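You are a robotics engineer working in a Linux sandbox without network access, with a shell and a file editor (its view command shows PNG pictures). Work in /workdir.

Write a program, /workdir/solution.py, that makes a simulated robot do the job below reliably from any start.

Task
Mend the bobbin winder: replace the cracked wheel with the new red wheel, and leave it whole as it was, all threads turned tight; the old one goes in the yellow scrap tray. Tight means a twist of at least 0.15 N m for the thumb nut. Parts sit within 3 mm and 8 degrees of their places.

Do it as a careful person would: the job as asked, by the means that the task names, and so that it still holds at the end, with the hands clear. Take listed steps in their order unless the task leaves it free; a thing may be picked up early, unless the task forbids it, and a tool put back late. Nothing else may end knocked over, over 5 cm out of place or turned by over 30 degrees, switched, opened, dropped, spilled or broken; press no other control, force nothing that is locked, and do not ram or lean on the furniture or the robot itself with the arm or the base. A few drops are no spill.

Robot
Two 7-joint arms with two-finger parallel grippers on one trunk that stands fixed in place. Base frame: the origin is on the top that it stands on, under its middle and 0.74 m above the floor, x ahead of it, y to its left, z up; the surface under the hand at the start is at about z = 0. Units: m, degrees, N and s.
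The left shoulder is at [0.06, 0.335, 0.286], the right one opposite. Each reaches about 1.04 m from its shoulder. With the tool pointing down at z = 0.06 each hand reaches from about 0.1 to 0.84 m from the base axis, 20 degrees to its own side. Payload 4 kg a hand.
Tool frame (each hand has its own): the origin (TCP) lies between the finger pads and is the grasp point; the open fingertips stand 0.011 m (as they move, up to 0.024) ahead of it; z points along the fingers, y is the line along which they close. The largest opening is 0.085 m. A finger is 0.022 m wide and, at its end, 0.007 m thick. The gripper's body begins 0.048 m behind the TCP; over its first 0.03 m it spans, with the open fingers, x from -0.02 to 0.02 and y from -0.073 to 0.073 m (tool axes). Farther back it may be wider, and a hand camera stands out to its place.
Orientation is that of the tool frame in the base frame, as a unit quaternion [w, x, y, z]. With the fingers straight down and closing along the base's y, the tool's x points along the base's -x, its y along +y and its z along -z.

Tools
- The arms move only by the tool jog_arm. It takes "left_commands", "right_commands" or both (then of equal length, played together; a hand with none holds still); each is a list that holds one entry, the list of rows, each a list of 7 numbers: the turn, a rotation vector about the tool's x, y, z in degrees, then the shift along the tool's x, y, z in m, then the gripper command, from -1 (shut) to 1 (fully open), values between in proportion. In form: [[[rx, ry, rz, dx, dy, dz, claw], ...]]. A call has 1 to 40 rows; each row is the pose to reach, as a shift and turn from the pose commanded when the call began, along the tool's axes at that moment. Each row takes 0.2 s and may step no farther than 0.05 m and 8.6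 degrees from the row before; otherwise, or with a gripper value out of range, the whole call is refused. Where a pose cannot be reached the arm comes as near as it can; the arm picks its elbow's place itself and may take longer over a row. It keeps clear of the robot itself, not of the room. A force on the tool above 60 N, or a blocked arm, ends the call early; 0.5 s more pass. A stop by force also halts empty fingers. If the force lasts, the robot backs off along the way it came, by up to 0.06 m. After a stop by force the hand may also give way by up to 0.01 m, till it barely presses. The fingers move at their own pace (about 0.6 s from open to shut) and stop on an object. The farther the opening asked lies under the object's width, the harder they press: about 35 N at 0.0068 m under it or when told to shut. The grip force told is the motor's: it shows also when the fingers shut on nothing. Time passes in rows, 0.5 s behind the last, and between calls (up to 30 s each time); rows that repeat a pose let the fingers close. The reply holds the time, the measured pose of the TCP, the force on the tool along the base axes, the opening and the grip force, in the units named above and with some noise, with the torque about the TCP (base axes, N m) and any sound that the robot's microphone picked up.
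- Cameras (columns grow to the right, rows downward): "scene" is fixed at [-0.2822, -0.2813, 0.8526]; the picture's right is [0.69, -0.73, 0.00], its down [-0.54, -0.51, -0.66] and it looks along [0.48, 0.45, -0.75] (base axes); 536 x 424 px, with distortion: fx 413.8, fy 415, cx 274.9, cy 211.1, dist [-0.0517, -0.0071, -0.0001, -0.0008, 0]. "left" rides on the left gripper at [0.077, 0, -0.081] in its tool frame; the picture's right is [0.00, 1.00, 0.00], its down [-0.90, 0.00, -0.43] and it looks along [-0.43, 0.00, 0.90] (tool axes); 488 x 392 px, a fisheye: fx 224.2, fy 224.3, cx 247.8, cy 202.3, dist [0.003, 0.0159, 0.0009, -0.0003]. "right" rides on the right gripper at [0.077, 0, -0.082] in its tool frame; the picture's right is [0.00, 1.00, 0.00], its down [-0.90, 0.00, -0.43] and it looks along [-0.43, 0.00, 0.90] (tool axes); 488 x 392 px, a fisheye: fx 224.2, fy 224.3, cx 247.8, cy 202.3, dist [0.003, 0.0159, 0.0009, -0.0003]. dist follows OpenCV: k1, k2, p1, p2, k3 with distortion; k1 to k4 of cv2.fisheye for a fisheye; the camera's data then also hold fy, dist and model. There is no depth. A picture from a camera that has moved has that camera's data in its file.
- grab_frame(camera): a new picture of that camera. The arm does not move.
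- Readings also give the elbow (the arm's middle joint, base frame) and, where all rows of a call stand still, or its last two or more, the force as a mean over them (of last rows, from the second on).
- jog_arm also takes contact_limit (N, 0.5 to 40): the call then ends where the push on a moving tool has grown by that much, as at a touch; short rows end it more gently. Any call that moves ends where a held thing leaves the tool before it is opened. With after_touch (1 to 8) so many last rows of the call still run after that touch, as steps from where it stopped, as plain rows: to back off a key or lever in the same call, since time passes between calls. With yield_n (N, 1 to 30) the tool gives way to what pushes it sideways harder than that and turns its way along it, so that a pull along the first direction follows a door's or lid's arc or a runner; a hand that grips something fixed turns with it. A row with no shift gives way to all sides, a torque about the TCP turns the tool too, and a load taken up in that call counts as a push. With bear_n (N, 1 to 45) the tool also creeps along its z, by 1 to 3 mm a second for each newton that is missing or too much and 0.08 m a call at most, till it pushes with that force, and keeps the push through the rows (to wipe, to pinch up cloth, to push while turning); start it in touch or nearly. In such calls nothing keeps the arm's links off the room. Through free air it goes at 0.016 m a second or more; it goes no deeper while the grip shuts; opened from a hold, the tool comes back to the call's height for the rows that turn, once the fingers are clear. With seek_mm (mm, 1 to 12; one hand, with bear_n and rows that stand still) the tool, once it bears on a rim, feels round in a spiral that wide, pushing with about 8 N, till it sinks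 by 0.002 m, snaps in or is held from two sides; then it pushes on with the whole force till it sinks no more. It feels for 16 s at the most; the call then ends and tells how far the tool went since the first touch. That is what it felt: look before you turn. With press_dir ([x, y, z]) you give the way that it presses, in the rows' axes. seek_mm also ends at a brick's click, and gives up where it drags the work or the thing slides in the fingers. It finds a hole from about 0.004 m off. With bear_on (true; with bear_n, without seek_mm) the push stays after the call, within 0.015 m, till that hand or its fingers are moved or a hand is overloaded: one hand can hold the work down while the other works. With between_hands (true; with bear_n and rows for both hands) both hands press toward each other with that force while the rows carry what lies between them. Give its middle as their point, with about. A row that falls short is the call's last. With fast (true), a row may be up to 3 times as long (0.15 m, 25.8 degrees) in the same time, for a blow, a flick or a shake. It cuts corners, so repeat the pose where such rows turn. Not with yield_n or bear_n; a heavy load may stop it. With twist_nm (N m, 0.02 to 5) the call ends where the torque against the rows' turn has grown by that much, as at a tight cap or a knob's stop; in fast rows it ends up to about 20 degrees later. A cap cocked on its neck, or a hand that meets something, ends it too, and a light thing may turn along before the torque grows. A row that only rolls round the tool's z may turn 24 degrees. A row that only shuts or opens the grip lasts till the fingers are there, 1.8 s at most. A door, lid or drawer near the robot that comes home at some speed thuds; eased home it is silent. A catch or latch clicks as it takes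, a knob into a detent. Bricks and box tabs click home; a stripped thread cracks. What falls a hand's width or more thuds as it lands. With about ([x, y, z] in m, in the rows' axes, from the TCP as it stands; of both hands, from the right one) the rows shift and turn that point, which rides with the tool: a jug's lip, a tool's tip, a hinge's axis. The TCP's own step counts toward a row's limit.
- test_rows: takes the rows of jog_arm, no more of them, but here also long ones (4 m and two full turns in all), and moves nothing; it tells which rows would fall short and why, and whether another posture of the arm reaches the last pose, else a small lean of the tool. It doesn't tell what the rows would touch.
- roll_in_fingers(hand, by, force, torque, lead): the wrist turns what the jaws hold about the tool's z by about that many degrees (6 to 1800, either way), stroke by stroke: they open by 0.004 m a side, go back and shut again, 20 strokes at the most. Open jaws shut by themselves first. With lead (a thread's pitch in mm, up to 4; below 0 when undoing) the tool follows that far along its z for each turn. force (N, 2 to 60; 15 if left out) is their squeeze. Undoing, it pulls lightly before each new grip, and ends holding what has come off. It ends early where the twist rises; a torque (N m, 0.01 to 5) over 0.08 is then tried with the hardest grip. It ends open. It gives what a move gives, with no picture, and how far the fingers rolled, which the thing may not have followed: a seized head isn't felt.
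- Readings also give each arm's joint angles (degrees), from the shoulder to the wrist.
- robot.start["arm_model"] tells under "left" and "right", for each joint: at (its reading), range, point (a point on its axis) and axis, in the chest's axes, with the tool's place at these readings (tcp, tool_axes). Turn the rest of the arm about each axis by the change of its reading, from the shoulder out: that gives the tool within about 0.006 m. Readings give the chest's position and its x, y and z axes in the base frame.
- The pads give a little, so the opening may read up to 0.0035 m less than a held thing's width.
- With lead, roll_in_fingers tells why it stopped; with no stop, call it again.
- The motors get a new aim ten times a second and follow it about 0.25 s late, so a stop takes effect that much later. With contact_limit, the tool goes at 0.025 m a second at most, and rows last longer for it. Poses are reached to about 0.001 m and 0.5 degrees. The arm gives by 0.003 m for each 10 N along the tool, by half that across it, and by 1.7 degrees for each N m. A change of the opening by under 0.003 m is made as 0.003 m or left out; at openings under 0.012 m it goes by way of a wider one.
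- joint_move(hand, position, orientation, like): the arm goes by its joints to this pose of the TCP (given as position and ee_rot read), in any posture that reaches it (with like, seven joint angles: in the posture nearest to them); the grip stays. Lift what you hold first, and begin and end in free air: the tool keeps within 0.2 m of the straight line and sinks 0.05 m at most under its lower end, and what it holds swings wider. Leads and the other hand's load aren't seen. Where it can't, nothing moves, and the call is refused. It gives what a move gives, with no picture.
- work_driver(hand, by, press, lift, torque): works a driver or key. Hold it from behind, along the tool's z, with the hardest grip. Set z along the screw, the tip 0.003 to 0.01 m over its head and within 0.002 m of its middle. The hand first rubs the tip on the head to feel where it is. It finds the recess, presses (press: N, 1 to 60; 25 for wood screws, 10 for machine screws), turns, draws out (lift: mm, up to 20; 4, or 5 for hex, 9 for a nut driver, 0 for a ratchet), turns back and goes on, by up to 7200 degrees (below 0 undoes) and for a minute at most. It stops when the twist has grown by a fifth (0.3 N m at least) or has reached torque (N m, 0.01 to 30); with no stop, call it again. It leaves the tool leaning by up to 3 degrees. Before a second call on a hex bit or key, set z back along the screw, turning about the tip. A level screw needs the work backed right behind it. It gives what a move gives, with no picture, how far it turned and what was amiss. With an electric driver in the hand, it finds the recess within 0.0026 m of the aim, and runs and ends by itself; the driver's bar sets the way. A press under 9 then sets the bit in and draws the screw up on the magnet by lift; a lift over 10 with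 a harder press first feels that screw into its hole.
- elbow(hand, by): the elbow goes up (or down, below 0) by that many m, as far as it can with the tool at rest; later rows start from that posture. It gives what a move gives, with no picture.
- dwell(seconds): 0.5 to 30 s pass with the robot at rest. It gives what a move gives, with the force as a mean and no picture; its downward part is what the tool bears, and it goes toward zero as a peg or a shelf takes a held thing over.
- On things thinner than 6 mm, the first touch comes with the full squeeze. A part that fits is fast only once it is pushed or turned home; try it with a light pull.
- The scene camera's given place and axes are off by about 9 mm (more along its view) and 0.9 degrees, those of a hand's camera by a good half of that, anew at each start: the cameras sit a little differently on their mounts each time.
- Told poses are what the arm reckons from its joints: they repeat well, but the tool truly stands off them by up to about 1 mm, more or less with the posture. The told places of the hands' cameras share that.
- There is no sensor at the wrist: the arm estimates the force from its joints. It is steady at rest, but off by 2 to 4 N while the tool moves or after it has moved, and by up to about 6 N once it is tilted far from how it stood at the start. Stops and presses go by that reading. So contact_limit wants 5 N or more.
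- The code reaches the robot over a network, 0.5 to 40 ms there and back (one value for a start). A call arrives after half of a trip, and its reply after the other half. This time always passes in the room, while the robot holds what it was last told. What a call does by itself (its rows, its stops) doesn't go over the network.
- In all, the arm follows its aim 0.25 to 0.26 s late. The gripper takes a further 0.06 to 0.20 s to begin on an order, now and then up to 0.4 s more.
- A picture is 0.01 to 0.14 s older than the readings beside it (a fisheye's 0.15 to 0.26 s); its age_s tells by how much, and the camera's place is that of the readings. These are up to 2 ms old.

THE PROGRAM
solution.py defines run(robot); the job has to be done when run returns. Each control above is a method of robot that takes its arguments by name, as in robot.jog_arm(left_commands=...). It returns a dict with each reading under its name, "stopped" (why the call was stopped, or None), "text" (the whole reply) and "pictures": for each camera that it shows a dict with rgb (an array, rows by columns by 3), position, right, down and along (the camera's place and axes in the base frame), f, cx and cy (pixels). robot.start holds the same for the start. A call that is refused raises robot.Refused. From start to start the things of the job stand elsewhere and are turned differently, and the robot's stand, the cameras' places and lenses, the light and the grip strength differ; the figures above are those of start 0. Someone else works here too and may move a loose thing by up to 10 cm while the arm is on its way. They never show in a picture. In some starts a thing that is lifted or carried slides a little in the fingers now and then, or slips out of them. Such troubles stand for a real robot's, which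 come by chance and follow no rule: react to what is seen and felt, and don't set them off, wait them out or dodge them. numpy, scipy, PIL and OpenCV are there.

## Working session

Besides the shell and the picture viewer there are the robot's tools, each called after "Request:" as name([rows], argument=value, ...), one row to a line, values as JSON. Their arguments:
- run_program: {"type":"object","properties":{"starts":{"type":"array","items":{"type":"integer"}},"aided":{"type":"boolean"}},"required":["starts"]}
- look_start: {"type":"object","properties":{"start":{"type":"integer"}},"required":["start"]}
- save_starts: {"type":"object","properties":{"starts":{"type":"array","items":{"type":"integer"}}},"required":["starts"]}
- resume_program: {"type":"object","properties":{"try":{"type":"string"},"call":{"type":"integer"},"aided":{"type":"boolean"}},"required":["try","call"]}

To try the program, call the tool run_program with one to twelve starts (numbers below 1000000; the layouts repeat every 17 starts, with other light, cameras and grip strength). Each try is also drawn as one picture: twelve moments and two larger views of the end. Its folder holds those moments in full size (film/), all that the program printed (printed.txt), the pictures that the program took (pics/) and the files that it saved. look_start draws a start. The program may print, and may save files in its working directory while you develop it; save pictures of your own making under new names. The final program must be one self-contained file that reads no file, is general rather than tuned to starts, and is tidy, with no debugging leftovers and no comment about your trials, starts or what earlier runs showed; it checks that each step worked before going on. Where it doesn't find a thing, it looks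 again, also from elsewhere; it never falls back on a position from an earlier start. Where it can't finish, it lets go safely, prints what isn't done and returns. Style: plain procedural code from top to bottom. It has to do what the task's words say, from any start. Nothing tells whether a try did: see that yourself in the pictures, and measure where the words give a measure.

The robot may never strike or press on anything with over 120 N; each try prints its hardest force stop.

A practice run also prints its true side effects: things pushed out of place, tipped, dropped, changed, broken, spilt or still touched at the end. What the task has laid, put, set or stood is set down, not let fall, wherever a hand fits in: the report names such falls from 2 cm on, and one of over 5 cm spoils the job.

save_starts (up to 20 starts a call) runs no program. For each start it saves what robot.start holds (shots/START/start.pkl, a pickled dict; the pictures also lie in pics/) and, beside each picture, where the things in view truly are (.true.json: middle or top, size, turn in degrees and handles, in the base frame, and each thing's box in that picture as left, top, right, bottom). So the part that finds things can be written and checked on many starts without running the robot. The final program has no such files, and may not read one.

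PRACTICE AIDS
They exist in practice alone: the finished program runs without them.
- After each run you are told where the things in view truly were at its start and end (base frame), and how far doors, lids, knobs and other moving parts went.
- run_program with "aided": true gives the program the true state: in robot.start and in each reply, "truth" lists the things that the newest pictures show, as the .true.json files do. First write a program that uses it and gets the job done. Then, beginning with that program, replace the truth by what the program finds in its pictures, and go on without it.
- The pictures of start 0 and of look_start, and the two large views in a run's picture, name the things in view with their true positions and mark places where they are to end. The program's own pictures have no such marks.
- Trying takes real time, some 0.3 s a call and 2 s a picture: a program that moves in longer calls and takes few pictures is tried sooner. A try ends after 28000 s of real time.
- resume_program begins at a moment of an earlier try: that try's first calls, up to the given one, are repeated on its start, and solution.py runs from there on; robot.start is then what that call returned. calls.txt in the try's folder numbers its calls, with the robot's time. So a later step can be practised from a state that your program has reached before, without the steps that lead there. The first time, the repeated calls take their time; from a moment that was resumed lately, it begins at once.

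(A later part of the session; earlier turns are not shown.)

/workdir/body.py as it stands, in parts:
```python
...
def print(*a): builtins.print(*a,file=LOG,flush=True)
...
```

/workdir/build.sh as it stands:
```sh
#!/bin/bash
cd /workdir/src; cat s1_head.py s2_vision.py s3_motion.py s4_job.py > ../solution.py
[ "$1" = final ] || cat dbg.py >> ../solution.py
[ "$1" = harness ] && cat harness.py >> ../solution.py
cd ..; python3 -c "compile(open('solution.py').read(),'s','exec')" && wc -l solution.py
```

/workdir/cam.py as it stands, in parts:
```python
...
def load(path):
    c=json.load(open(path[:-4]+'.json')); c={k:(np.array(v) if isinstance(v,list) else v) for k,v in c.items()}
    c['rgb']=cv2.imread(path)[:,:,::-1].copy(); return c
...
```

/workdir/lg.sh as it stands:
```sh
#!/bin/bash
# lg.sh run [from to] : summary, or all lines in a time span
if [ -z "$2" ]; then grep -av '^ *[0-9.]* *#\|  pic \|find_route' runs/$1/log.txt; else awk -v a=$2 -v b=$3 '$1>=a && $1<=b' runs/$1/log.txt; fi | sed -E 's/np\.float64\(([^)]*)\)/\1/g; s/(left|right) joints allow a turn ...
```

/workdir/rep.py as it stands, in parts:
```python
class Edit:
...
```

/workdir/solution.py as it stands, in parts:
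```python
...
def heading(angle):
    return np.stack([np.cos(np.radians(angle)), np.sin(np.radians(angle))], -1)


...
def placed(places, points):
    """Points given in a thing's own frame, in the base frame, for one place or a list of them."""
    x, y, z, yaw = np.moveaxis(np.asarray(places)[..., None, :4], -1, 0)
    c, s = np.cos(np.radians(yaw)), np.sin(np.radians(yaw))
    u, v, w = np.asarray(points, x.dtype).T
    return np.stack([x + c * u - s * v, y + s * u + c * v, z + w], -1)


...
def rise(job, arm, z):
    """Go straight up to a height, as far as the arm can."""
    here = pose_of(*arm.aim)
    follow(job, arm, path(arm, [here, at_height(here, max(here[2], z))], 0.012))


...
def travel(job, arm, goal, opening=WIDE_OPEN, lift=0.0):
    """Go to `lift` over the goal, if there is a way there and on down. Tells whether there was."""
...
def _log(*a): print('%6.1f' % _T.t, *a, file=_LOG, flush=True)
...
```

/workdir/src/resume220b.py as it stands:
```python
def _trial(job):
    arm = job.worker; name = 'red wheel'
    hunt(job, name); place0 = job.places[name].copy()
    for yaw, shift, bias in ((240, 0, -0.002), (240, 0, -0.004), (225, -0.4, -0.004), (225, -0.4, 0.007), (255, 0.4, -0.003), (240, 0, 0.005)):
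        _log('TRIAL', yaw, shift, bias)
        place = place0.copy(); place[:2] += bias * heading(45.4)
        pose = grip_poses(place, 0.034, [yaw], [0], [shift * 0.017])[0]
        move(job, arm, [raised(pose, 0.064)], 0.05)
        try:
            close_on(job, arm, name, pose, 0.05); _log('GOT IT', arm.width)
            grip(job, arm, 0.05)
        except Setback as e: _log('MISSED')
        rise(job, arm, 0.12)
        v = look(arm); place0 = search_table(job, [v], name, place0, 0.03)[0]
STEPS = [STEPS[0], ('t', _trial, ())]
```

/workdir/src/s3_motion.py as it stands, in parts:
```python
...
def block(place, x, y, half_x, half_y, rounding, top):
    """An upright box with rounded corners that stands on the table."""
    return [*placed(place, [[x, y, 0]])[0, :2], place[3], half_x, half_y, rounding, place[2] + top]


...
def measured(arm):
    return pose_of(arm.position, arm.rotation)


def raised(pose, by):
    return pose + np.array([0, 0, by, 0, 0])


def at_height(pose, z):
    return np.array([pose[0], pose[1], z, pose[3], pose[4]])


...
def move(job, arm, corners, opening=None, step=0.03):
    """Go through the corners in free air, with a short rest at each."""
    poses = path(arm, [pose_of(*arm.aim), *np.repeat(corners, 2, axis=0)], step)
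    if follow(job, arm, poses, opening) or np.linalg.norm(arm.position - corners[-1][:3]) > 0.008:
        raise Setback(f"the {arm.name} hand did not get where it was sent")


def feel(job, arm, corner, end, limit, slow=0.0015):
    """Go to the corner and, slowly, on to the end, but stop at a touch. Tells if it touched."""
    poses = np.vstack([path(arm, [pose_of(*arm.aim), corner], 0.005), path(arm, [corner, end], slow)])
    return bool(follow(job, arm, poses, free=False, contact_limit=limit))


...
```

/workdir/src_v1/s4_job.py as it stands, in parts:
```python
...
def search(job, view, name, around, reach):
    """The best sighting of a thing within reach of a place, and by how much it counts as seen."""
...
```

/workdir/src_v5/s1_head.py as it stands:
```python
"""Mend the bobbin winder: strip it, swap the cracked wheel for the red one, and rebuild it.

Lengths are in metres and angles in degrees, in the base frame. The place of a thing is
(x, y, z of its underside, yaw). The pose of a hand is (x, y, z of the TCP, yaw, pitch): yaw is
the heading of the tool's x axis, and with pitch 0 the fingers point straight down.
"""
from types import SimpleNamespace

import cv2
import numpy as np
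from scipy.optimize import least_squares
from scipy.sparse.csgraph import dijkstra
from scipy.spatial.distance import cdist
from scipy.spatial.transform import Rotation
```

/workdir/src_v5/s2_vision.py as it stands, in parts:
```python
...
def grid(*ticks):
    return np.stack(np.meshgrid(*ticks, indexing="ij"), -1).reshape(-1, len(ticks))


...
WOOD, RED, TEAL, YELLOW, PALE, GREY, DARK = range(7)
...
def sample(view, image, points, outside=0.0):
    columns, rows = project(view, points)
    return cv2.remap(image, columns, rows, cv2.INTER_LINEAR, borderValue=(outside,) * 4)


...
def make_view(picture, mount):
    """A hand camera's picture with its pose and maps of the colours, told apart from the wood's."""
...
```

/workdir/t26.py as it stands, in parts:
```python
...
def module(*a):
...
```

```bash
cd /workdir && W=330 ./lg.sh 025_start220 485 2000 | grep -v ' pic ' | sed 's/ el \[[^]]*\]//; s/J\[[^]]*\]//' | head -90
```

```text
 485.9   #13 l jog 6  [0.2407, -0.1397, 0.1599, 240.0, -0.1] w 0.0853 0.0 F [-0.3, 1.2, -1.1]  
 485.9 approach left [0.24, -0.14, 0.16, 240.0, 0.0] 
 485.9 search_table ('red wheel', 0, [0.1691, -0.1326, 0.0, 0.0], 0.51, 'TRUE [0.169, -0.133] z[0.0, 0.012] yaw -81.0 tilt 0 d=[0.1, 0.4]') 
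 485.9 search_table ('red wheel', 90, [0.1647, -0.1423, 0.0, -112.8], -0.02, 'TRUE [0.169, -0.133] z[0.0, 0.012] yaw -81.0 tilt 0 d=[-4.3, -9.3]') 
 485.9 search_heaps ('red wheel', [0.1691, -0.1327, 0.0003, 0.0], 0.63, '.0, 0.012] yaw -81.0 tilt 0 d=[0.1, 0.3]') 
 485.9 search_all ('red wheel', 0, [0.1691, -0.1327, 0.0003, 0.0], 0.63, 'TRUE [0.169, -0.133] z[0.0, 0.012] yaw -81.0 tilt 0 d=[0.1, 0.3]') 
 485.9 TRIAL 240 0 -0.002
 488.3   #15 l jog 6  [0.168, -0.1343, 0.0904, 240.0, -0.2] w 0.0499 0.0 F [0.7, -0.6, -0.8]  
 489.4   #16 l jog 3  [0.1676, -0.1344, 0.051, 240.0, -0.1] w 0.0499 0.0 F [-0.9, -0.1, -0.8]  
 491.3   #17 l jog 7 {'contact_limit': 8} [0.1683, -0.1342, 0.033, 240.1, 0.0] w 0.0499 0.0 F [-0.6, 0.5, -0.5] STOP row 7 : touch
 492.4   #18 l jog 3 {'contact_limit': 8} [0.1684, -0.1344, 0.0329, 240.1, 0.0] w 0.0499 0.0 F [1.2, -0.1, 2.2] STOP row 3 : touch
 501.8   #19 l jog 2 {'bear_n': 5, 'seek_mm': 5} [0.1691, -0.1294, 0.0213, 240.1, -0.1] w 0.0499 0.0 F [-2.3, 2.0, 0.2] STOP row 2 : it sank and bears again, or is held from two sides | the left tool went since the first touch: [0.0007, 0.005, -0.0117]
 502.7   #20 l jog 2  [0.1692, -0.1298, 0.0259, 240.0, -0.1] w 0.0499 0.2 F [0.1, 1.5, -1.6]  
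 504.3   #21 l jog 1  [0.1709, -0.1296, 0.0265, 240.5, -0.1] w 0.0335 35.3 F [3.1, 2.5, 0.9]  
 504.3 GOT IT 0.0335
 505.6   #22 l jog 1  [0.169, -0.1303, 0.0255, 240.0, -0.1] w 0.0496 0.0 F [0.0, 0.2, -2.1]  
 507.8   #23 l jog 8  [0.1688, -0.1296, 0.1198, 240.0, -0.1] w 0.0496 0.1 F [-1.1, -1.1, -0.9]  
 507.8 search_table ('red wheel', 0, [0.1686, -0.1322, 0.0, 0.0], 0.46, 'TRUE [0.169, -0.132] z[0.0, 0.012] yaw -81.0 tilt 0 d=[-0.4, -0.2]') 
 507.8 TRIAL 240 0 -0.004
 508.9   #25 l jog 3  [0.1654, -0.1349, 0.0897, 240.0, -0.1] w 0.0496 0.1 F [0.9, -0.6, -0.3]  
 510.0   #26 l jog 3  [0.1658, -0.1354, 0.0509, 240.0, 0.1] w 0.0496 0.0 F [-0.7, -0.5, -0.2]  
 512.1   #27 l jog 7 {'contact_limit': 8} [0.167, -0.1361, 0.0325, 240.1, 0.1] w 0.0499 0.0 F [-1.4, 1.8, 0.3] STOP row 7 : touch
 513.3   #28 l jog 3 {'contact_limit': 8} [0.1654, -0.1347, 0.0331, 240.1, 0.2] w 0.0499 0.9 F [0.9, -0.3, -1.3] STOP row 3 : touch
 530.2   #29 l jog 2 {'bear_n': 5, 'seek_mm': 5} [0.166, -0.1389, 0.0315, 241.6, 0.1] w 0.0508 1.0 F [1.5, 4.0, 6.0]   | the left tool went since the first touch: [0.0009, -0.0041, -0.0015]
 531.1   #30 l jog 2  [0.1657, -0.1387, 0.0316, 241.6, 0.1] w 0.0508 1.4 F [1.4, 4.1, 6.1]  
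 532.0   #31 l jog 2  [0.1648, -0.1386, 0.032, 241.6, 0.1] w 0.0505 0.8 F [0.9, 4.1, 4.0]  
 533.5   #32 l jog 1  [0.1626, -0.1403, 0.0362, 241.5, -0.0] w 0.0 25.7 F [-2.6, 2.0, 12.6]  
 535.7   #33 l jog 1  [0.1623, -0.1396, 0.0359, 241.6, -0.1] w 0.0505 0.1 F [-0.7, 1.6, -1.2]  
 535.7 !! Setback the red wheel was not between the fingers in close_on
 535.7 MISSED
 537.8   #34 l jog 8  [0.1638, -0.1395, 0.1185, 241.6, -0.1] w 0.0505 0.0 F [-1.2, -1.6, -2.1]  
 537.8 search_table ('red wheel', 0, [0.169, -0.1326, 0.0, 0.0], 0.46, 'TRUE [0.169, -0.132] z[0.0, 0.012] yaw -81.0 tilt 0 d=[-0.0, -0.6]') 
 537.8 TRIAL 225 -0.4 -0.004
 539.1   #36 l jog 4  [0.1707, -0.1307, 0.0892, 224.7, 0.1] w 0.0505 0.0 F [0.8, 0.4, -2.0]  
 540.2   #37 l jog 3  [0.1714, -0.1305, 0.0506, 224.8, 0.2] w 0.0505 0.1 F [0.0, 0.5, -1.3]  
 542.3   #38 l jog 7 {'contact_limit': 8} [0.1714, -0.1312, 0.0328, 224.9, 0.1] w 0.0505 0.2 F [-1.0, -0.9, 3.0] STOP row 7 : touch
 543.6   #39 l jog 3 {'contact_limit': 8} [0.1724, -0.1325, 0.0323, 224.9, 0.1] w 0.0505 0.3 F [-0.9, 1.3, 1.3] STOP row 3 : touch
 560.5   #40 l jog 2 {'bear_n': 5, 'seek_mm': 5} [0.1743, -0.138, 0.0303, 223.9, 0.0] w 0.0515 0.5 F [2.3, 3.5, 4.1]   | the left tool went since the first touch: [0.0015, -0.0051, -0.0019]
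 561.5   #41 l jog 2  [0.1736, -0.1386, 0.0311, 224.0, 0.1] w 0.0512 0.4 F [1.1, 0.9, 3.2]  
 562.4   #42 l jog 2  [0.1728, -0.1382, 0.0314, 224.0, 0.1] w 0.0512 0.2 F [1.5, 1.1, 2.4]  
 563.7   #43 l jog 1  [0.1723, -0.1397, 0.0358, 224.2, 0.1] w 0.0 26.0 F [0.2, 0.6, 10.0]  
 565.8   #44 l jog 1  [0.1719, -0.1394, 0.0361, 224.2, 0.1] w 0.0499 0.1 F [-0.5, -0.1, -0.4]  
 565.8 !! Setback the red wheel was not between the fingers in close_on
 565.8 MISSED
 567.9   #45 l jog 8  [0.1733, -0.1385, 0.1187, 224.0, 0.2] w 0.0499 0.1 F [-0.4, -0.2, -1.3]  
 567.9 search_table ('red wheel', 0, [0.1693, -0.1324, 0.0, 0.0], 0.45, 'TRUE [0.169, -0.132] z[0.0, 0.012] yaw -80.0 tilt 0 d=[0.3, -0.4]') 
 567.9 TRIAL 225 -0.4 0.007
 569.1   #47 l jog 3  [0.179, -0.1225, 0.0892, 225.2, 0.1] w 0.0499 0.0 F [0.3, 0.1, -1.5]  
 570.2   #48 l jog 3  [0.1786, -0.1232, 0.0507, 225.2, 0.1] w 0.0499 0.0 F [-0.2, 0.9, -0.2]  
 572.1   #49 l jog 7 {'contact_limit': 8} [0.1783, -0.1225, 0.0252, 225.2, -0.2] w 0.0499 0.1 F [0.1, 0.0, -1.1]  
 573.7   #50 l jog 1  [0.1783, -0.1226, 0.0253, 224.8, -0.1] w 0.0332 35.7 F [-0.1, -0.3, -1.5]  
 573.7 GOT IT 0.0332
 574.8   #51 l jog 1  [0.1783, -0.1226, 0.0253, 224.8, -0.1] w 0.0505 0.0 F [-0.2, 0.1, -1.6]  
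 576.9   #52 l jog 8  [0.1783, -0.1225, 0.1198, 224.8, -0.1] w 0.0505 0.1 F [0.1, 0.4, -1.8]  
 576.9 search_table ('red wheel', 0, [0.1681, -0.1316, 0.0, 0.0], 0.49, 'TRUE [0.169, -0.132] z[0.0, 0.012] yaw -81.0 tilt 0 d=[-0.9, 0.4]') 
 576.9 TRIAL 255 0.4 -0.003
 578.5   #54 l jog 5  [0.164, -0.1403, 0.0892, 255.0, -0.2] w 0.0505 0.0 F [0.8, -0.8, -3.2]  
 579.6   #55 l jog 3  [0.1639, -0.1404, 0.0509, 255.0, -0.2] w 0.0505 0.1 F [-0.1, -0.1, 0.3]  
 581.6   #56 l jog 7 {'contact_limit': 8} [0.1639, -0.1408, 0.0327, 255.0, 0.1] w 0.0505 0.0 F [-1.1, 0.4, 0.2] STOP row 7 : touch
 582.8   #57 l jog 3 {'contact_limit': 8} [0.1657, -0.1409, 0.0329, 255.0, -0.0] w 0.0505 0.0 F [-0.8, 1.6, 0.8] STOP row 3 : touch
 599.8   #58 l jog 2 {'bear_n': 5, 'seek_mm': 5} [0.1573, -0.1456, 0.0329, 255.2, 0.1] w 0.0505 0.5 F [0.0, -0.5, 3.2]   | the left tool went since the first touch: [-0.0077, -0.0052, 0.0002]
 600.7   #59 l jog 2  [0.1573, -0.1455, 0.0329, 255.2, 0.1] w 0.0505 0.5 F [0.2, -0.4, 3.4]  
 600.7 !! Setback the red wheel was not between the fingers in close_on
 600.7 MISSED
 602.8   #60 l jog 8  [0.1585, -0.145, 0.1189, 255.2, 0.1] w 0.0505 0.1 F [-0.5, 1.0, -0.4]  
 602.8 search_table ('red wheel', 0, [0.1683, -0.1317, 0.0, 0.0], 0.47, 'TRUE [0.169, -0.132] z[0.0, 0.012] yaw -81.0 tilt 0 d=[-0.7, 0.3]') 
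 602.8 TRIAL 240 0 0.005
 603.9   #62 l jog 3  [0.1723, -0.1279, 0.088, 239.7, 0.1] w 0.0505 0.2 F [0.2, 0.4, -0.8]  
 605.0   #63 l jog 3  [0.1714, -0.1274, 0.0508, 239.7, 0.1] w 0.0505 0.1 F [-0.4, 0.7, -1.1]  
 606.9   #64 l jog 7 {'contact_limit': 8} [0.1715, -0.1279, 0.0263, 240.2, 0.1] w 0.0505 0.1 F [-0.9, 1.4, -1.4]  
 608.5   #65 l jog 1  [0.1716, -0.128, 0.0263, 240.2, 0.1] w 0.0335 35.7 F [-1.3, 0.4, -1.7]  
 608.5 GOT IT 0.0335
 609.6   #66 l jog 1  [0.1716, -0.128, 0.0262, 240.2, 0.1] w 0.0496 0.0 F [-1.4, 0.2, -1.4]  
 611.8   #67 l jog 8  [0.1713, -0.128, 0.121, 240.2, 0.1] w 0.0496 0.1 F [-0.6, 1.7, -0.7]  
 611.8 search_table ('red wheel', 0, [0.1684, -0.1315, 0.0, 0.0], 0.47, 'TRUE [0.169, -0.132] z[0.0, 0.012] yaw -81.0 tilt 0 d=[-0.6, 0.5]') 
 612.5   #69 l jog 1  [0.1713, -0.1281, 0.1205, 240.2, 0.1] w 0.0496 0.0 F [-0.1, 1.3, -0.6]  
 612.5 find_route [[0.225, -0.103, 0.305, -65.6, 0.0], [0.414, -0.021, 0.37, -45.0, 0.0]] 
 615.3   #71 l jog 9  [0.2248, -0.1045, 0.305, -65.7, -0.3] w 0.0853 0.1 F [1.2, 0.4, -2.0]  
 617.4   #72 l jog 8  [0.4133, -0.0208, 0.3707, -45.0, 0.0] w 0.0853 0.0 F [0.5, 0.5, -1.6]  
 617.4 end real 160
```

```bash
cd /workdir && cp src_v5/s3_motion.py src_v5/s4_job.py src/ && cat > /tmp/e1.py <<'E'
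from rep import Edit
e=Edit('s4_job.py')
e('''def close_on(job, arm, name, pose, opening):
    """Feel down round a part and grip it."""
    move(job, arm, [raised(pose, 0.025)])
    for _ in range(2):
        if arm.position[2] > pose[2] + 0.003:
            feel(job, arm, at_height(pose, min(arm.position[2], pose[2] + 0.003)), pose, 8)
    if pose[2] + 0.003 < arm.position[2] < pose[2] + 0.006:
''','''def feel_down(job, arm, pose):
    for _ in range(2):
        if arm.position[2] > pose[2] + 0.003:
            feel(job, arm, at_height(pose, min(arm.position[2], pose[2] + 0.003)), pose, 8)


def close_on(job, arm, name, pose, opening):
    """Feel down round a part and grip it. Fingers that land on a neighbour try a step to each side."""
    move(job, arm, [raised(pose, 0.025)])
    feel_down(job, arm, pose)
    for step in (0.005, -0.005):
        if name in job.lost and pose[2] + 0.006 < arm.position[2] < pose[2] + 0.02:
            over, aside = raised(measured(arm), 0.004), pose + [*(step * heading(pose[3])), 0, 0, 0]
            feel(job, arm, over, at_height(aside, over[2]), 8, 0.003)
            feel_down(job, arm, aside)
    if pose[2] + 0.003 < arm.position[2] < pose[2] + 0.006:
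''')
E
PYTHONPATH=. python3 /tmp/e1.py && ./build.sh && cat src/resume220.py src/resume220b.py >> solution.py
```

```text
1572 solution.py
```

Request:
resume_program(try="022_start220", call=246, aided=true)

```text
start 220: the program ran to its end; ended at 576 s after 84 calls; force stops 0; side effects: none; picture: runs/026_start220/film.png
truly, at the start (base frame, m): drive wheel middle [0.21, -0.231, 0.034], turned -45.0 degrees; red wheel middle [0.065, -0.193, 0.006], turned 80.0 degrees; winder cover middle [0.23, -0.252, 0.039], turned -45.0 degrees; crank wheel middle [0.21, -0.231, 0.06], turned -45.0 degrees; orange bobbin middle [0.261, -0.282, 0.05], turned -45.0 degrees; thumb nut middle [0.167, -0.188, 0.05], turned -45.0 degrees; thumb nut middle [0.294, -0.315, 0.05], turned -45.0 degrees; cracked wheel middle [0.242, -0.263, 0.02], turned -45.0 degrees; winder scrap top [0.311, -0.409, 0.004], turned -171.0 degrees; leaflet middle [0.349, -0.142, 0.133], turned -45.0 degrees; yellow scrap tray middle [0.311, -0.409, 0.013], turned -171.0 degrees
truly, at the end (base frame, m): drive wheel middle [0.21, -0.231, 0.034], turned -45.0 degrees; winding spindle middle [0.26, -0.282, 0.035], turned -45.0 degrees; red wheel middle [0.169, -0.133, 0.006], turned -83.0 degrees; winder cover middle [0.02, -0.132, 0.005], turned -135.0 degrees; crank wheel middle [0.112, -0.135, 0.016], turned 4.0 degrees; orange bobbin middle [0.184, -0.357, 0.006], turned -45.0 degrees; thumb nut middle [0.185, -0.312, 0.007], turned 30.0 degrees; thumb nut middle [0.124, 0.077, 0.007], turned -44.0 degrees; cracked wheel middle [0.31, -0.408, 0.01], turned -74.0 degrees; winder scrap top [0.311, -0.409, 0.004], turned -171.0 degrees; leaflet middle [0.349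, -0.142, 0.133], turned -45.0 degrees; yellow scrap tray middle [0.311, -0.409, 0.013], turned -171.0 degrees
The winder is mended and the cracked wheel is in the tray.
```

```bash
cd /workdir && W=200 ./lg.sh 026_start220 485 2000 | grep -v ' pic \|search_' | sed 's/ el \[[^]]*\]//; s/J\[[^]]*\]//; s/{.contact_limit.: 8}/c8/' | head -100
```

```text
 486.1   #13 l jog 6  [0.2403, -0.1399, 0.16, 240.2, 0.1] w 0.0853 0.0 F [0.1, 0.3, -1.0]  
 486.1 approach left [0.24, -0.14, 0.16, 240.0, 0.0] 
 486.1 TRIAL 240 0 -0.002
 488.4   #15 l jog 6  [0.168, -0.135, 0.0895, 239.7, -0.0] w 0.0499 0.1 F [0.8, -0.7, -0.7]  
 489.5   #16 l jog 3  [0.1686, -0.1343, 0.0505, 239.7, 0.0] w 0.0499 0.1 F [-0.6, 1.0, -1.6]  
 491.5   #17 l jog 7 c8 [0.1678, -0.1341, 0.0328, 239.8, -0.0] w 0.0499 0.0 F [-0.5, 1.3, 1.9] STOP row 7 : touch
 492.8   #18 l jog 3 c8 [0.1678, -0.1344, 0.0327, 240.7, 0.2] w 0.0499 0.1 F [-0.2, 0.8, 0.6] STOP row 3 : touch
 493.9   #19 l jog 3 c8 [0.1646, -0.1388, 0.0361, 239.6, -0.1] w 0.0499 0.1 F [-0.9, 0.1, 0.1]  
 495.1   #20 l jog 4 c8 [0.1647, -0.1388, 0.0332, 239.6, -0.1] w 0.0499 0.1 F [-2.0, 0.3, 0.8] STOP row 4 : touch
 496.4   #21 l jog 3 c8 [0.1658, -0.1396, 0.0325, 240.2, 0.3] w 0.0505 0.1 F [-0.9, 1.7, 1.9] STOP row 3 : touch
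 497.9   #22 l jog 5 c8 [0.1707, -0.1286, 0.0358, 239.7, -0.3] w 0.0499 0.1 F [0.0, 0.8, -1.1]  
 499.2   #23 l jog 4 c8 [0.1694, -0.1285, 0.0249, 239.7, -0.4] w 0.0499 0.1 F [-0.1, 1.4, -0.1]  
 500.8   #24 l jog 1  [0.1694, -0.1284, 0.0252, 239.8, -0.4] w 0.0335 35.7 F [0.0, 1.2, -1.8]  
 500.8 GOT IT 0.0335
 502.1   #25 l jog 1  [0.1695, -0.1284, 0.0252, 239.8, -0.4] w 0.0496 0.0 F [0.0, 1.2, -1.8]  
 504.2   #26 l jog 8  [0.1707, -0.1287, 0.1202, 239.7, -0.3] w 0.0496 0.1 F [0.3, 0.3, -1.9]  
 504.2 TRIAL 240 0 -0.004
 505.4   #28 l jog 3  [0.1642, -0.1342, 0.0894, 239.7, -0.4] w 0.0496 0.1 F [-0.1, 0.3, -0.6]  
 506.5   #29 l jog 3  [0.1638, -0.1345, 0.0505, 240.3, -0.3] w 0.0496 0.1 F [-0.2, 0.6, -0.8]  
 508.4   #30 l jog 7 c8 [0.164, -0.1345, 0.0328, 239.7, 0.1] w 0.0496 0.1 F [-0.7, -0.9, 0.4] STOP row 7 : touch
 509.4   #31 l jog 3 c8 [0.1641, -0.135, 0.033, 240.3, -0.3] w 0.0496 0.0 F [-0.3, 0.7, 1.9] STOP row 3 : touch
 510.5   #32 l jog 3 c8 [0.1625, -0.1395, 0.0368, 239.7, 0.0] w 0.0496 0.1 F [0.2, 0.2, -1.0]  
 511.8   #33 l jog 4 c8 [0.1627, -0.1395, 0.0332, 239.9, 0.3] w 0.0496 0.2 F [-0.1, -1.3, -1.3] STOP row 4 : touch
 512.8   #34 l jog 3 c8 [0.1612, -0.1393, 0.0335, 239.8, -0.1] w 0.0496 0.0 F [-0.8, 1.1, -0.2] STOP row 3 : touch
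 514.3   #35 l jog 5 c8 [0.1674, -0.1296, 0.0369, 240.4, -0.0] w 0.0496 0.2 F [-0.8, 0.1, -2.6]  
 515.5   #36 l jog 4 c8 [0.1676, -0.1297, 0.033, 240.4, -0.1] w 0.0496 0.1 F [-0.5, 1.4, 0.5] STOP row 3 : touch
 516.6   #37 l jog 3 c8 [0.1679, -0.13, 0.0326, 240.3, -0.1] w 0.0499 0.6 F [1.6, 0.3, -1.5] STOP row 3 : touch
 517.9   #38 l jog 1  [0.1648, -0.1322, 0.0359, 239.9, 0.4] w 0.0 26.3 F [-2.5, 1.4, 6.6]  
 519.6   #39 l jog 1  [0.1647, -0.1324, 0.0357, 240.0, 0.2] w 0.0505 0.0 F [-0.3, 0.6, -1.8]  
 519.6 !! Setback the red wheel was not between the fingers in close_on
 519.6 MISSED
 521.7   #40 l jog 8  [0.1663, -0.1306, 0.1196, 240.0, 0.3] w 0.0505 0.0 F [-0.6, 0.9, -1.9]  
 521.7 TRIAL 225 -0.4 -0.004
 522.9   #42 l jog 3  [0.1679, -0.1307, 0.0893, 224.5, -0.0] w 0.0505 0.0 F [-0.2, 0.1, 0.2]  
 524.0   #43 l jog 3  [0.168, -0.1306, 0.0508, 224.6, -0.0] w 0.0505 0.0 F [0.2, 0.8, -1.6]  
 525.9   #44 l jog 7 c8 [0.1688, -0.1309, 0.033, 225.1, 0.0] w 0.0505 0.3 F [0.8, 0.3, -1.1] STOP row 7 : touch
 526.9   #45 l jog 3 c8 [0.1689, -0.1305, 0.0332, 225.0, 0.2] w 0.0505 0.1 F [-0.5, 1.4, 1.1] STOP row 3 : touch
 528.0   #46 l jog 3 c8 [0.1653, -0.1333, 0.0368, 224.6, -0.1] w 0.0505 0.0 F [-0.6, 0.9, -0.9]  
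 529.3   #47 l jog 4 c8 [0.1654, -0.1333, 0.033, 224.6, -0.3] w 0.0505 0.0 F [-0.9, 0.2, 2.0] STOP row 4 : touch
 530.4   #48 l jog 3 c8 [0.1685, -0.1367, 0.0313, 225.4, 0.4] w 0.0515 3.4 F [1.5, 0.3, 8.2]  
 531.3   #49 l jog 2  [0.1682, -0.1365, 0.0323, 225.4, 0.4] w 0.0505 0.1 F [-1.6, -0.4, 0.8]  
 532.6   #50 l jog 1  [0.1692, -0.1383, 0.0359, 225.9, 0.4] w 0.0 25.9 F [0.2, -1.0, 6.9]  
 534.5   #51 l jog 1  [0.1694, -0.1382, 0.0363, 225.9, 0.4] w 0.0499 0.0 F [0.3, -0.7, -1.8]  
 534.5 !! Setback the red wheel was not between the fingers in close_on
 534.5 MISSED
 536.6   #52 l jog 8  [0.1682, -0.1364, 0.1199, 225.9, 0.4] w 0.0499 0.1 F [0.0, 1.2, -1.6]  
 536.6 TRIAL 225 -0.4 0.007
 537.8   #54 l jog 3  [0.1767, -0.122, 0.0891, 224.9, 0.3] w 0.0499 0.0 F [-0.9, -1.3, -1.4]  
 538.9   #55 l jog 3  [0.1773, -0.1231, 0.0505, 224.9, 0.2] w 0.0499 0.1 F [0.8, 1.3, 0.0]  
 540.8   #56 l jog 7 c8 [0.1773, -0.1224, 0.0257, 224.9, -0.3] w 0.0499 0.1 F [-0.2, 2.1, -1.1]  
 541.9   #57 l jog 1  [0.1773, -0.1225, 0.0258, 224.9, -0.2] w 0.0332 35.6 F [-0.8, 0.3, -1.1]  
 541.9 GOT IT 0.0332
 543.0   #58 l jog 1  [0.1773, -0.1224, 0.0257, 224.9, -0.3] w 0.0499 0.1 F [-0.5, 0.6, -1.5]  
 545.1   #59 l jog 8  [0.1773, -0.1232, 0.12, 224.9, -0.2] w 0.0499 0.0 F [1.4, -0.7, -0.1]  
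 545.1 TRIAL 255 0.4 -0.003
 546.7   #61 l jog 5  [0.163, -0.1409, 0.09, 255.0, -0.1] w 0.0499 0.1 F [-0.9, 1.6, -1.0]  
 547.8   #62 l jog 3  [0.1617, -0.1407, 0.0511, 254.9, -0.1] w 0.0499 0.0 F [-0.4, 0.6, -1.5]  
 549.6   #63 l jog 7 c8 [0.1631, -0.1411, 0.0332, 254.9, 0.1] w 0.0499 0.1 F [-1.0, 0.2, 0.6] STOP row 6 : touch
 550.7   #64 l jog 3 c8 [0.1638, -0.1412, 0.033, 255.3, -0.0] w 0.0499 0.0 F [-0.4, 1.4, -0.2] STOP row 3 : touch
 551.8   #65 l jog 3 c8 [0.1604, -0.1458, 0.0366, 255.2, 0.0] w 0.0499 0.1 F [-0.1, 1.5, -1.0]  
 553.0   #66 l jog 4 c8 [0.1602, -0.1462, 0.0331, 255.2, -0.0] w 0.0499 0.0 F [1.0, 0.7, 1.4] STOP row 4 : touch
 554.3   #67 l jog 3 c8 [0.1612, -0.1458, 0.0331, 254.7, 0.3] w 0.0499 0.1 F [-1.5, 1.2, 0.7] STOP row 3 : touch
 555.8   #68 l jog 5 c8 [0.164, -0.1353, 0.037, 255.2, -0.2] w 0.0499 0.1 F [0.4, 0.4, -0.3]  
 557.1   #69 l jog 4 c8 [0.1639, -0.1349, 0.0268, 255.0, -0.2] w 0.0499 0.8 F [0.7, 0.2, 2.4]  
 558.2   #70 l jog 1  [0.169, -0.1351, 0.0283, 255.5, -0.3] w 0.0341 35.5 F [6.2, -0.3, 5.1]  
 558.2 GOT IT 0.0341
 559.7   #71 l jog 1  [0.1689, -0.1349, 0.0282, 255.5, -0.3] w 0.0499 0.0 F [-1.4, -1.1, -0.6]  
 561.8   #72 l jog 8  [0.1647, -0.1356, 0.12, 255.1, -0.0] w 0.0499 0.1 F [-1.2, 0.1, -1.5]  
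 561.8 TRIAL 240 0 0.005
 563.0   #74 l jog 3  [0.173, -0.1292, 0.0889, 240.1, -0.1] w 0.0499 0.0 F [-0.4, 0.8, -1.2]  
 564.1   #75 l jog 3  [0.1722, -0.1294, 0.0505, 240.1, -0.3] w 0.0499 0.1 F [-0.2, -0.3, 0.3]  
 566.0   #76 l jog 7 c8 [0.1736, -0.1293, 0.0261, 240.1, -0.3] w 0.0499 0.0 F [1.3, 0.7, -2.5]  
 567.6   #77 l jog 1  [0.1724, -0.1284, 0.0263, 240.0, -0.1] w 0.0335 34.9 F [-1.4, 1.9, -0.7]  
 567.6 GOT IT 0.0335
 568.7   #78 l jog 1  [0.1735, -0.1291, 0.0259, 240.0, -0.1] w 0.0505 0.2 F [0.9, -0.6, -0.9]  
 570.8   #79 l jog 8  [0.1729, -0.129, 0.1207, 240.0, -0.1] w 0.0505 0.0 F [-0.8, -0.1, -2.0]  
 571.6   #81 l jog 1  [0.1729, -0.1292, 0.1204, 240.0, -0.1] w 0.0505 0.1 F [-0.7, -0.2, -1.6]  
 571.6 find_route [[0.226, -0.105, 0.305, -65.7, -0.0], [0.414, -0.021, 0.37, -45.0, 0.0]] 
 574.4   #83 l jog 9  [0.2275, -0.1046, 0.3046, -65.6, -0.3] w 0.0853 0.0 F [-0.6, 0.1, -1.1]  
 576.5   #84 l jog 8  [0.4139, -0.021, 0.3695, -45.0, 0.2] w 0.0853 0.0 F [-0.7, -0.1, -2.3]  
 576.5 end real 118
```

```bash
cd /workdir && cat > src/resume220c.py <<'E'
def _trial(job):
    arm = job.worker; W = job.places['winder']
    def uv(p):
        d = p[:2] - W[:2]; return np.round(1000 * np.array([d @ heading(W[3]), d @ heading(W[3] + 90)]), 1)
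    def at(u, v, z, yaw): return np.array([*placed(W, [[u, v, z]])[0], yaw, 0])
    rise(job, arm, 0.13)
    for (u, v), (u2, v2), yaw, opening in (((-0.07, -0.06), (-0.07, -0.035), 225.4, 0.02), ((-0.07, -0.06), (-0.07, -0.035), 315.4, 0.0), ((-0.07, -0.06), (-0.07, -0.035), 45.4, 0.02),
                                ((-0.07, 0.055), (-0.07, 0.035), 225.4, 0.02), ((-0.07, 0.055), (-0.07, 0.07), 225.4, 0.02)):
        _log('TRIAL', u, v, yaw)
        a, b = at(u, v, 0.029, yaw), at(u2, v2, 0.029, yaw)
        if not travel(job, arm, raised(a, 0.08), opening): _log('no way'); continue
        feel(job, arm, raised(a, 0.02), a, 8)
        _log('down at', uv(arm.position), arm.position[2])
        if arm.position[2] < 0.031:
            t = feel(job, arm, a, b, 5, 0.001)
            r = arm.robot.dwell(seconds=0.6)
            _log('RESULT', t, uv(arm.position), round(arm.position[2], 4), r['left_wrist_force'])
            move(job, arm, [a])
        rise(job, arm, 0.13)
STEPS = [STEPS[0], ('t', _trial, ())]
E
./build.sh && cat src/resume220.py src/resume220c.py >> solution.py
```

```text
1572 solution.py
```

Request:
resume_program(try="022_start220", call=246, aided=true)

```text
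start 220: the program ran to its end; ended at 508 s after 27 calls; force stops 0; side effects: none; picture: runs/027_start220/film.png
truly, at the start (base frame, m): drive wheel middle [0.21, -0.231, 0.034], turned -45.0 degrees; red wheel middle [0.065, -0.193, 0.006], turned 80.0 degrees; winder cover middle [0.23, -0.252, 0.039], turned -45.0 degrees; crank wheel middle [0.21, -0.231, 0.06], turned -45.0 degrees; orange bobbin middle [0.261, -0.282, 0.05], turned -45.0 degrees; thumb nut middle [0.167, -0.188, 0.05], turned -45.0 degrees; thumb nut middle [0.294, -0.315, 0.05], turned -45.0 degrees; cracked wheel middle [0.242, -0.263, 0.02], turned -45.0 degrees; winder scrap top [0.311, -0.409, 0.004], turned -171.0 degrees; leaflet middle [0.349, -0.142, 0.133], turned -45.0 degrees; yellow scrap tray middle [0.311, -0.409, 0.013], turned -171.0 degrees
truly, at the end (base frame, m): drive wheel middle [0.21, -0.231, 0.034], turned -45.0 degrees; winding spindle middle [0.26, -0.282, 0.035], turned -45.0 degrees; red wheel middle [0.169, -0.133, 0.006], turned -81.0 degrees; winder cover middle [0.02, -0.132, 0.005], turned -135.0 degrees; crank wheel middle [0.108, -0.132, 0.016], turned 0.0 degrees; orange bobbin middle [0.184, -0.357, 0.006], turned -45.0 degrees; thumb nut middle [0.185, -0.312, 0.007], turned 30.0 degrees; thumb nut middle [0.124, 0.077, 0.007], turned -44.0 degrees; cracked wheel middle [0.31, -0.408, 0.01], turned -74.0 degrees; winder scrap top [0.311, -0.409, 0.004], turned -171.0 degrees; leaflet middle [0.349, -0.142, 0.133], turned -45.0 degrees; yellow scrap tray middle [0.311, -0.409, 0.013], turned -171.0 degrees
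The winder is mended and the cracked wheel is in the tray.
```

```bash
cd /workdir && W=220 ./lg.sh 027_start220 470 2000 | grep  'TRIAL\|RESULT\|down at\|no way\|contact\|!!' | sed 's/ el \[[^]]*\]//; s/J\[[^]]*\]//; s/{.contact_limit.: 8}/c8/' | head -100
```

```text
 476.7 TRIAL -0.07 -0.06 225.4
 476.7 no way
 476.7 TRIAL -0.07 -0.06 315.4
 476.7 no way
 476.7 TRIAL -0.07 -0.06 45.4
 491.4   #14 l jog 27 c8 [0.1384, -0.2455, 0.0286, 45.3, 0.0] w 0.0201 0.0 F [-0.3, 0.1, -0.8]  
 491.4 down at [-69.7 -60.2] 0.0286
 495.6   #15 l jog 26 {'contact_limit': 5} [0.1473, -0.2364, 0.0292, 45.1, -0.3] w 0.0201 0.0 F [-1.6, -0.1, -1.3] STOP row 18 : touch
 496.7 RESULT True [-69.8 -47.5] 0.0292 [-1.3, 0.8, -0.9]
 499.9 TRIAL -0.07 0.055 225.4
 499.9 no way
 499.9 TRIAL -0.07 0.055 225.4
 499.9 no way
```

```bash
cd /workdir && W=250 ./lg.sh 027_start220 470 2000 | sed 's/ el \[[^]]*\]//; s/J\[[^]]*\]//; s/{.contact_limit.: 8}/c8/' | head -40
```

```text
 476.7   #4 l jog 1  [0.1814, -0.1891, 0.1302, 249.3, 0.1] w 0.0121 0.0 F [1.0, 0.5, -2.4]  
 476.7 TRIAL -0.07 -0.06 225.4
 476.7 find_route [[0.181, -0.189, 0.117, -134.6, 0.0], [0.138, -0.245, 0.109, -134.6, 0.0]] 
 476.7   test: left hand would fall short: row 2, 3 (row 2: the arm would meet the other arm; short by 0.04 m and 0.0 degrees; no clear posture reaches the last pose from here; it does 
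 476.7 find_route [[0.187, -0.21, 0.109, -122.8, 0.0], [0.138, -0.245, 0.109, -134.6, 0.0]] 
 476.7   test: left hand would fall short: row 2, 3 (row 2: the arm would meet the robot's body; short by 0.039 m and 8.0 degrees; no clear posture reaches the last pose from here; it d
 476.7 no way
 476.7 TRIAL -0.07 -0.06 315.4
 476.7 find_route [[0.179, -0.192, 0.109, -44.6, 0.0], [0.138, -0.245, 0.109, -44.6, 0.0]] 
 476.7   test: left hand would fall short: row 3, 4 (row 3: the arm would meet the robot's body; short by 0.006 m and 0.0 degrees; no clear posture reaches the last pose from here; it d
 476.7 find_route [[0.152, -0.227, 0.111, -44.6, 0.0], [0.138, -0.245, 0.109, -44.6, 0.0]] 
 476.7   test: left hand would fall short: row 3, 4 (row 3: the arm would meet the robot's body; short by 0.006 m and 0.0 degrees; no clear posture reaches the last pose from here; it d
 476.7 no way
 476.7 TRIAL -0.07 -0.06 45.4
 476.7 find_route [[0.17, -0.205, 0.123, 6.3, 0.0], [0.138, -0.245, 0.109, 45.4, 0.0]] 
 479.9   #10 l jog 10  [0.1756, -0.1967, 0.1266, -52.2, -0.1] w 0.0201 0.1 F [0.3, -0.2, -1.3]  
 482.2   #11 l jog 9  [0.1695, -0.2054, 0.124, 6.3, -0.0] w 0.0201 0.1 F [0.0, 0.1, -0.7]  
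 483.8   #12 l elb 0 {'by': 0.3} [0.1698, -0.2048, 0.123, 6.2, 0.1] w 0.0201 0.1 F [-1.4, -0.9, -1.8]  left hand out of reach, approached as far as the arm can: row 1
 485.5   #13 l jog 6  [0.1379, -0.2454, 0.1092, 45.4, 0.0] w 0.0201 0.0 F [1.2, -0.9, -1.0]  
 491.4   #14 l jog 27 c8 [0.1384, -0.2455, 0.0286, 45.3, 0.0] w 0.0201 0.0 F [-0.3, 0.1, -0.8]  
 491.4 down at [-69.7 -60.2] 0.0286
 495.6   #15 l jog 26 {'contact_limit': 5} [0.1473, -0.2364, 0.0292, 45.1, -0.3] w 0.0201 0.0 F [-1.6, -0.1, -1.3] STOP row 18 : touch
 496.7   #16 r dwe 0 {'seconds': 0.6} [0.3151, -0.5849, 0.3996, -45.0, -0.2] w 0.0853 0.0 F [0.0, -0.7, 3.4]  
 496.7 RESULT True [-69.8 -47.5] 0.0292 [-1.3, 0.8, -0.9]
 497.6   #17 l jog 2  [0.1387, -0.2451, 0.0282, 45.6, 0.5] w 0.0201 0.1 F [0.4, -1.2, -1.5]  
 499.9   #18 l jog 9  [0.1382, -0.2455, 0.1305, 45.6, 0.3] w 0.0201 0.1 F [-1.2, -0.4, -1.4]  
 499.9 TRIAL -0.07 0.055 225.4
 499.9 find_route [[0.169, -0.186, 0.145, 30.0, 0.1], [0.219, -0.163, 0.109, -134.6, 0.0]] 
 499.9   test: left hand would fall short: row 5, 6 (row 5: the arm would meet the robot's body; short by 0.004 m and 86.0 degrees; another posture of the arm reaches the last pose)
 499.9 find_route [[0.151, -0.233, 0.133, 45.6, 0.0], [0.219, -0.163, 0.109, -134.6, 0.0]] 
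 499.9   test: left hand would fall short: row 6, 7 (row 6: the arm would meet the robot's body; short by 0.005 m and 86.0 degrees; another posture of the arm reaches the last pose)
 499.9 no way
 499.9 TRIAL -0.07 0.055 225.4
 499.9 find_route [[0.145, -0.239, 0.133, 45.6, 0.1], [0.219, -0.163, 0.109, -134.6, 0.0]] 
 499.9   test: left hand would fall short: row 6, 7 (row 6: the arm would meet the robot's body; short by 0.006 m and 87.0 degrees; another posture of the arm reaches the last pose)
 499.9 find_route [[0.157, -0.226, 0.12, 35.8, 0.0], [0.219, -0.163, 0.109, -134.6, 0.0]] 
 499.9   test: left hand would fall short: row 5, 6 (row 5: the arm would meet the robot's body; short by 0.006 m and 86.0 degrees; another posture of the arm reaches the last pose)
 499.9 no way
 501.1   #23 l jog 1  [0.1381, -0.2454, 0.1298, 45.5, 0.4] w 0.0201 0.0 F [-0.7, -0.7, -1.7]  
 501.1 find_route [[0.154, -0.233, 0.13, 45.6, 0.0], [0.227, -0.258, 0.218, 5.4, 0.0], [0.414, -0.021, 0.37, -45.0, 0.0]] 
```

```bash
cd /workdir && cat > t28.py <<'E'
import numpy as np, dev, json, cv2
g=dev.module('s1_head.py','s2_vision.py','s3_motion.py','s4_job.py'); globals().update(g)
mount=np.array([-0.004,-0.0017,-0.0058,*np.radians([0.03,-0.4,0.23])])
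W=np.array([0.2303,-0.2516,0,-44.6])
import glob
for f in sorted(glob.glob('runs/024_start220/pics/*_left.png'))[1:8]+sorted(glob.glob('runs/023_start220/pics/*_left.png'))[4:8]:
    p=json.load(open(f[:-3]+'json')); p['rgb']=cv2.imread(f)[...,::-1]
    v=make_view(p,mount); out=[]
    for s in (-1,1):
        vs=np.arange(0.030,0.042,0.00025)
        prof=[sample(v,v.colours[TEAL],placed(W,grid(np.linspace(-0.105,-0.06,20),[s*x],[0.012]))[None]).mean() for x in vs]
        prof=np.array(prof); out.append(round(1000*(vs[0]+0.00025*prof.sum()/max(prof[:8].mean(),1e-3)),1) if prof[:8].mean()>0.7 else None)
    d=v.position[:2]-W[:2]
    print(f[-22:],'cam v %.3f'%(d@heading(W[3]+90)),out)
E
python3 t28.py
```

```text
t220/pics/296_left.png cam v 0.082 [np.float64(34.9), np.float64(39.4)]
t220/pics/300_left.png cam v -0.053 [np.float64(36.6), np.float64(37.3)]
t220/pics/303_left.png cam v 0.009 [np.float64(36.6), np.float64(37.3)]
t220/pics/317_left.png cam v 0.065 [np.float64(35.7), np.float64(38.4)]
t220/pics/320_left.png cam v -0.019 [np.float64(36.2), np.float64(37.5)]
t220/pics/323_left.png cam v 0.066 [np.float64(34.5), np.float64(39.5)]
t220/pics/336_left.png cam v 0.003 [np.float64(35.0), None]
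t220/pics/024_left.png cam v 0.074 [None, np.float64(38.4)]
t220/pics/027_left.png cam v 0.075 [None, np.float64(38.1)]
t220/pics/032_left.png cam v -0.003 [np.float64(36.4), np.float64(36.6)]
t220/pics/036_left.png cam v -0.087 [np.float64(38.9), None]
```

```bash
cd /workdir && cat > t29.py <<'E'
import numpy as np, dev, json, cv2, pickle, glob, re
g=dev.module('s1_head.py','s2_vision.py','s3_motion.py','s4_job.py'); globals().update(g)
for run in sorted(glob.glob('runs/021_*'))[:6]+['runs/023_start220']:
    try: log=open(run+'/log.txt').read()
    except: continue
    m=re.search(r'fit_mount \(array\(\[([^\]]*)\]\), array\(\[([^\]]*)\]\), \[([^\]]*)\], (?:np.float64\()?([-\d.]+)',log)
    f=lambda s: np.array([float(x) for x in s.split(',')])
    mount=np.r_[f(m[1])/1000,np.radians(f(m[2]))]; W=f(m[3]); W[3]=float(m[4])
    res={k:[] for k in ('v-','v+','u-','u+')}
    for fn in sorted(glob.glob(run+'/pics/*.png'))[6:]:
        if 'scene' in fn: continue
        p=json.load(open(fn[:-3]+'json')); p['rgb']=cv2.imread(fn)[...,::-1]
        d=np.array(p['position'][:2])-W[:2]; cu,cv=d@heading(W[3]),d@heading(W[3]+90)
        if np.hypot(cu,cv)>0.15 or p['position'][2]>0.25: continue
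        v=make_view(p,mount)
        for s,n in ((-1,'-'),(1,'+')):
            for key,xs,pts,cam,lim in (('v',np.arange(0.030,0.042,0.00025),lambda x:grid(np.linspace(0.06,0.105,20)*np.sign(cu),[s*x],[0.012]),cv,0.03),('u',np.arange(0.105,0.117,0.00025),lambda x:grid([s*x],np.r_[np.linspace(0.024,0.033,8),-np.linspace(0.024,0.033,8)],[0.012]),cu,0.10)):
                if s*cam>lim: continue
                prof=np.array([sample(v,v.colours[TEAL],placed(W,pts(x))[None]).mean() for x in xs])
                if prof[:8].mean()>0.9 and prof[-4:].mean()<0.1: res[key+n].append(1000*(xs[0]+0.00025*prof.sum()/prof[:8].mean()))
    print(run,{k:(round(float(np.median(x)),1),len(x)) for k,x in res.items() if x})
E
python3 t29.py
```

```text
runs/021_start206 {'v-': (36.8, 12), 'v+': (36.4, 12), 'u+': (108.8, 2)}
runs/021_start84 {'v-': (36.6, 7), 'v+': (36.7, 8), 'u-': (110.7, 1), 'u+': (108.8, 2)}
runs/021_start86 {'v-': (37.1, 8), 'v+': (35.9, 8), 'u-': (108.3, 2), 'u+': (108.1, 2)}
runs/023_start220 {'v-': (37.1, 10), 'v+': (36.4, 11), 'u-': (108.9, 3), 'u+': (108.6, 2)}
```

```bash
cd /workdir && cat > /tmp/e1.py <<'E'
from rep import Edit
e=Edit('s3_motion.py')
e('block(place, 0, 0, 0.11, 0.035, 0, 0.012)','block(place, 0, 0, 0.11, 0.037, 0, 0.012)')
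e=Edit('s4_job.py')
e('''    for step in (0.005, -0.005):
        if name in job.lost and pose[2] + 0.006 < arm.position[2] < pose[2] + 0.02:
''','''    for step in (0.005, -0.005, 0):
        if name in job.lost and arm.position[2] > pose[2] + 0.003:
''')
E
PYTHONPATH=. python3 /tmp/e1.py && ./build.sh && cat src/resume220.py >> solution.py
```

```text
1572 solution.py
```

Request:
resume_program(try="022_start220", call=246, aided=true)

```text
start 220: the program ran to its end; ended at 528 s after 41 calls; force stops 0; side effects: none; picture: runs/028_start220/film.png
truly, at the start (base frame, m): drive wheel middle [0.21, -0.231, 0.034], turned -45.0 degrees; red wheel middle [0.065, -0.193, 0.006], turned 80.0 degrees; winder cover middle [0.23, -0.252, 0.039], turned -45.0 degrees; crank wheel middle [0.21, -0.231, 0.06], turned -45.0 degrees; orange bobbin middle [0.261, -0.282, 0.05], turned -45.0 degrees; thumb nut middle [0.167, -0.188, 0.05], turned -45.0 degrees; thumb nut middle [0.294, -0.315, 0.05], turned -45.0 degrees; cracked wheel middle [0.242, -0.263, 0.02], turned -45.0 degrees; winder scrap top [0.311, -0.409, 0.004], turned -171.0 degrees; leaflet middle [0.349, -0.142, 0.133], turned -45.0 degrees; yellow scrap tray middle [0.311, -0.409, 0.013], turned -171.0 degrees
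truly, at the end (base frame, m): drive wheel middle [0.21, -0.231, 0.034], turned -46.0 degrees; winding spindle middle [0.26, -0.282, 0.035], turned -45.0 degrees; red wheel middle [0.242, -0.263, 0.02], turned -6.0 degrees; winder cover middle [0.02, -0.132, 0.005], turned -135.0 degrees; crank wheel middle [0.108, -0.132, 0.016], turned 0.0 degrees; orange bobbin middle [0.184, -0.357, 0.006], turned -45.0 degrees; thumb nut middle [0.185, -0.312, 0.007], turned 30.0 degrees; thumb nut middle [0.124, 0.077, 0.007], turned -44.0 degrees; cracked wheel middle [0.31, -0.408, 0.01], turned -74.0 degrees; winder scrap top [0.311, -0.409, 0.004], turned -171.0 degrees; leaflet middle [0.349, -0.142, 0.133], turned -45.0 degrees; yellow scrap tray middle [0.311, -0.409, 0.013], turned -171.0 degrees
The winder is mended and the cracked wheel is in the tray.
```

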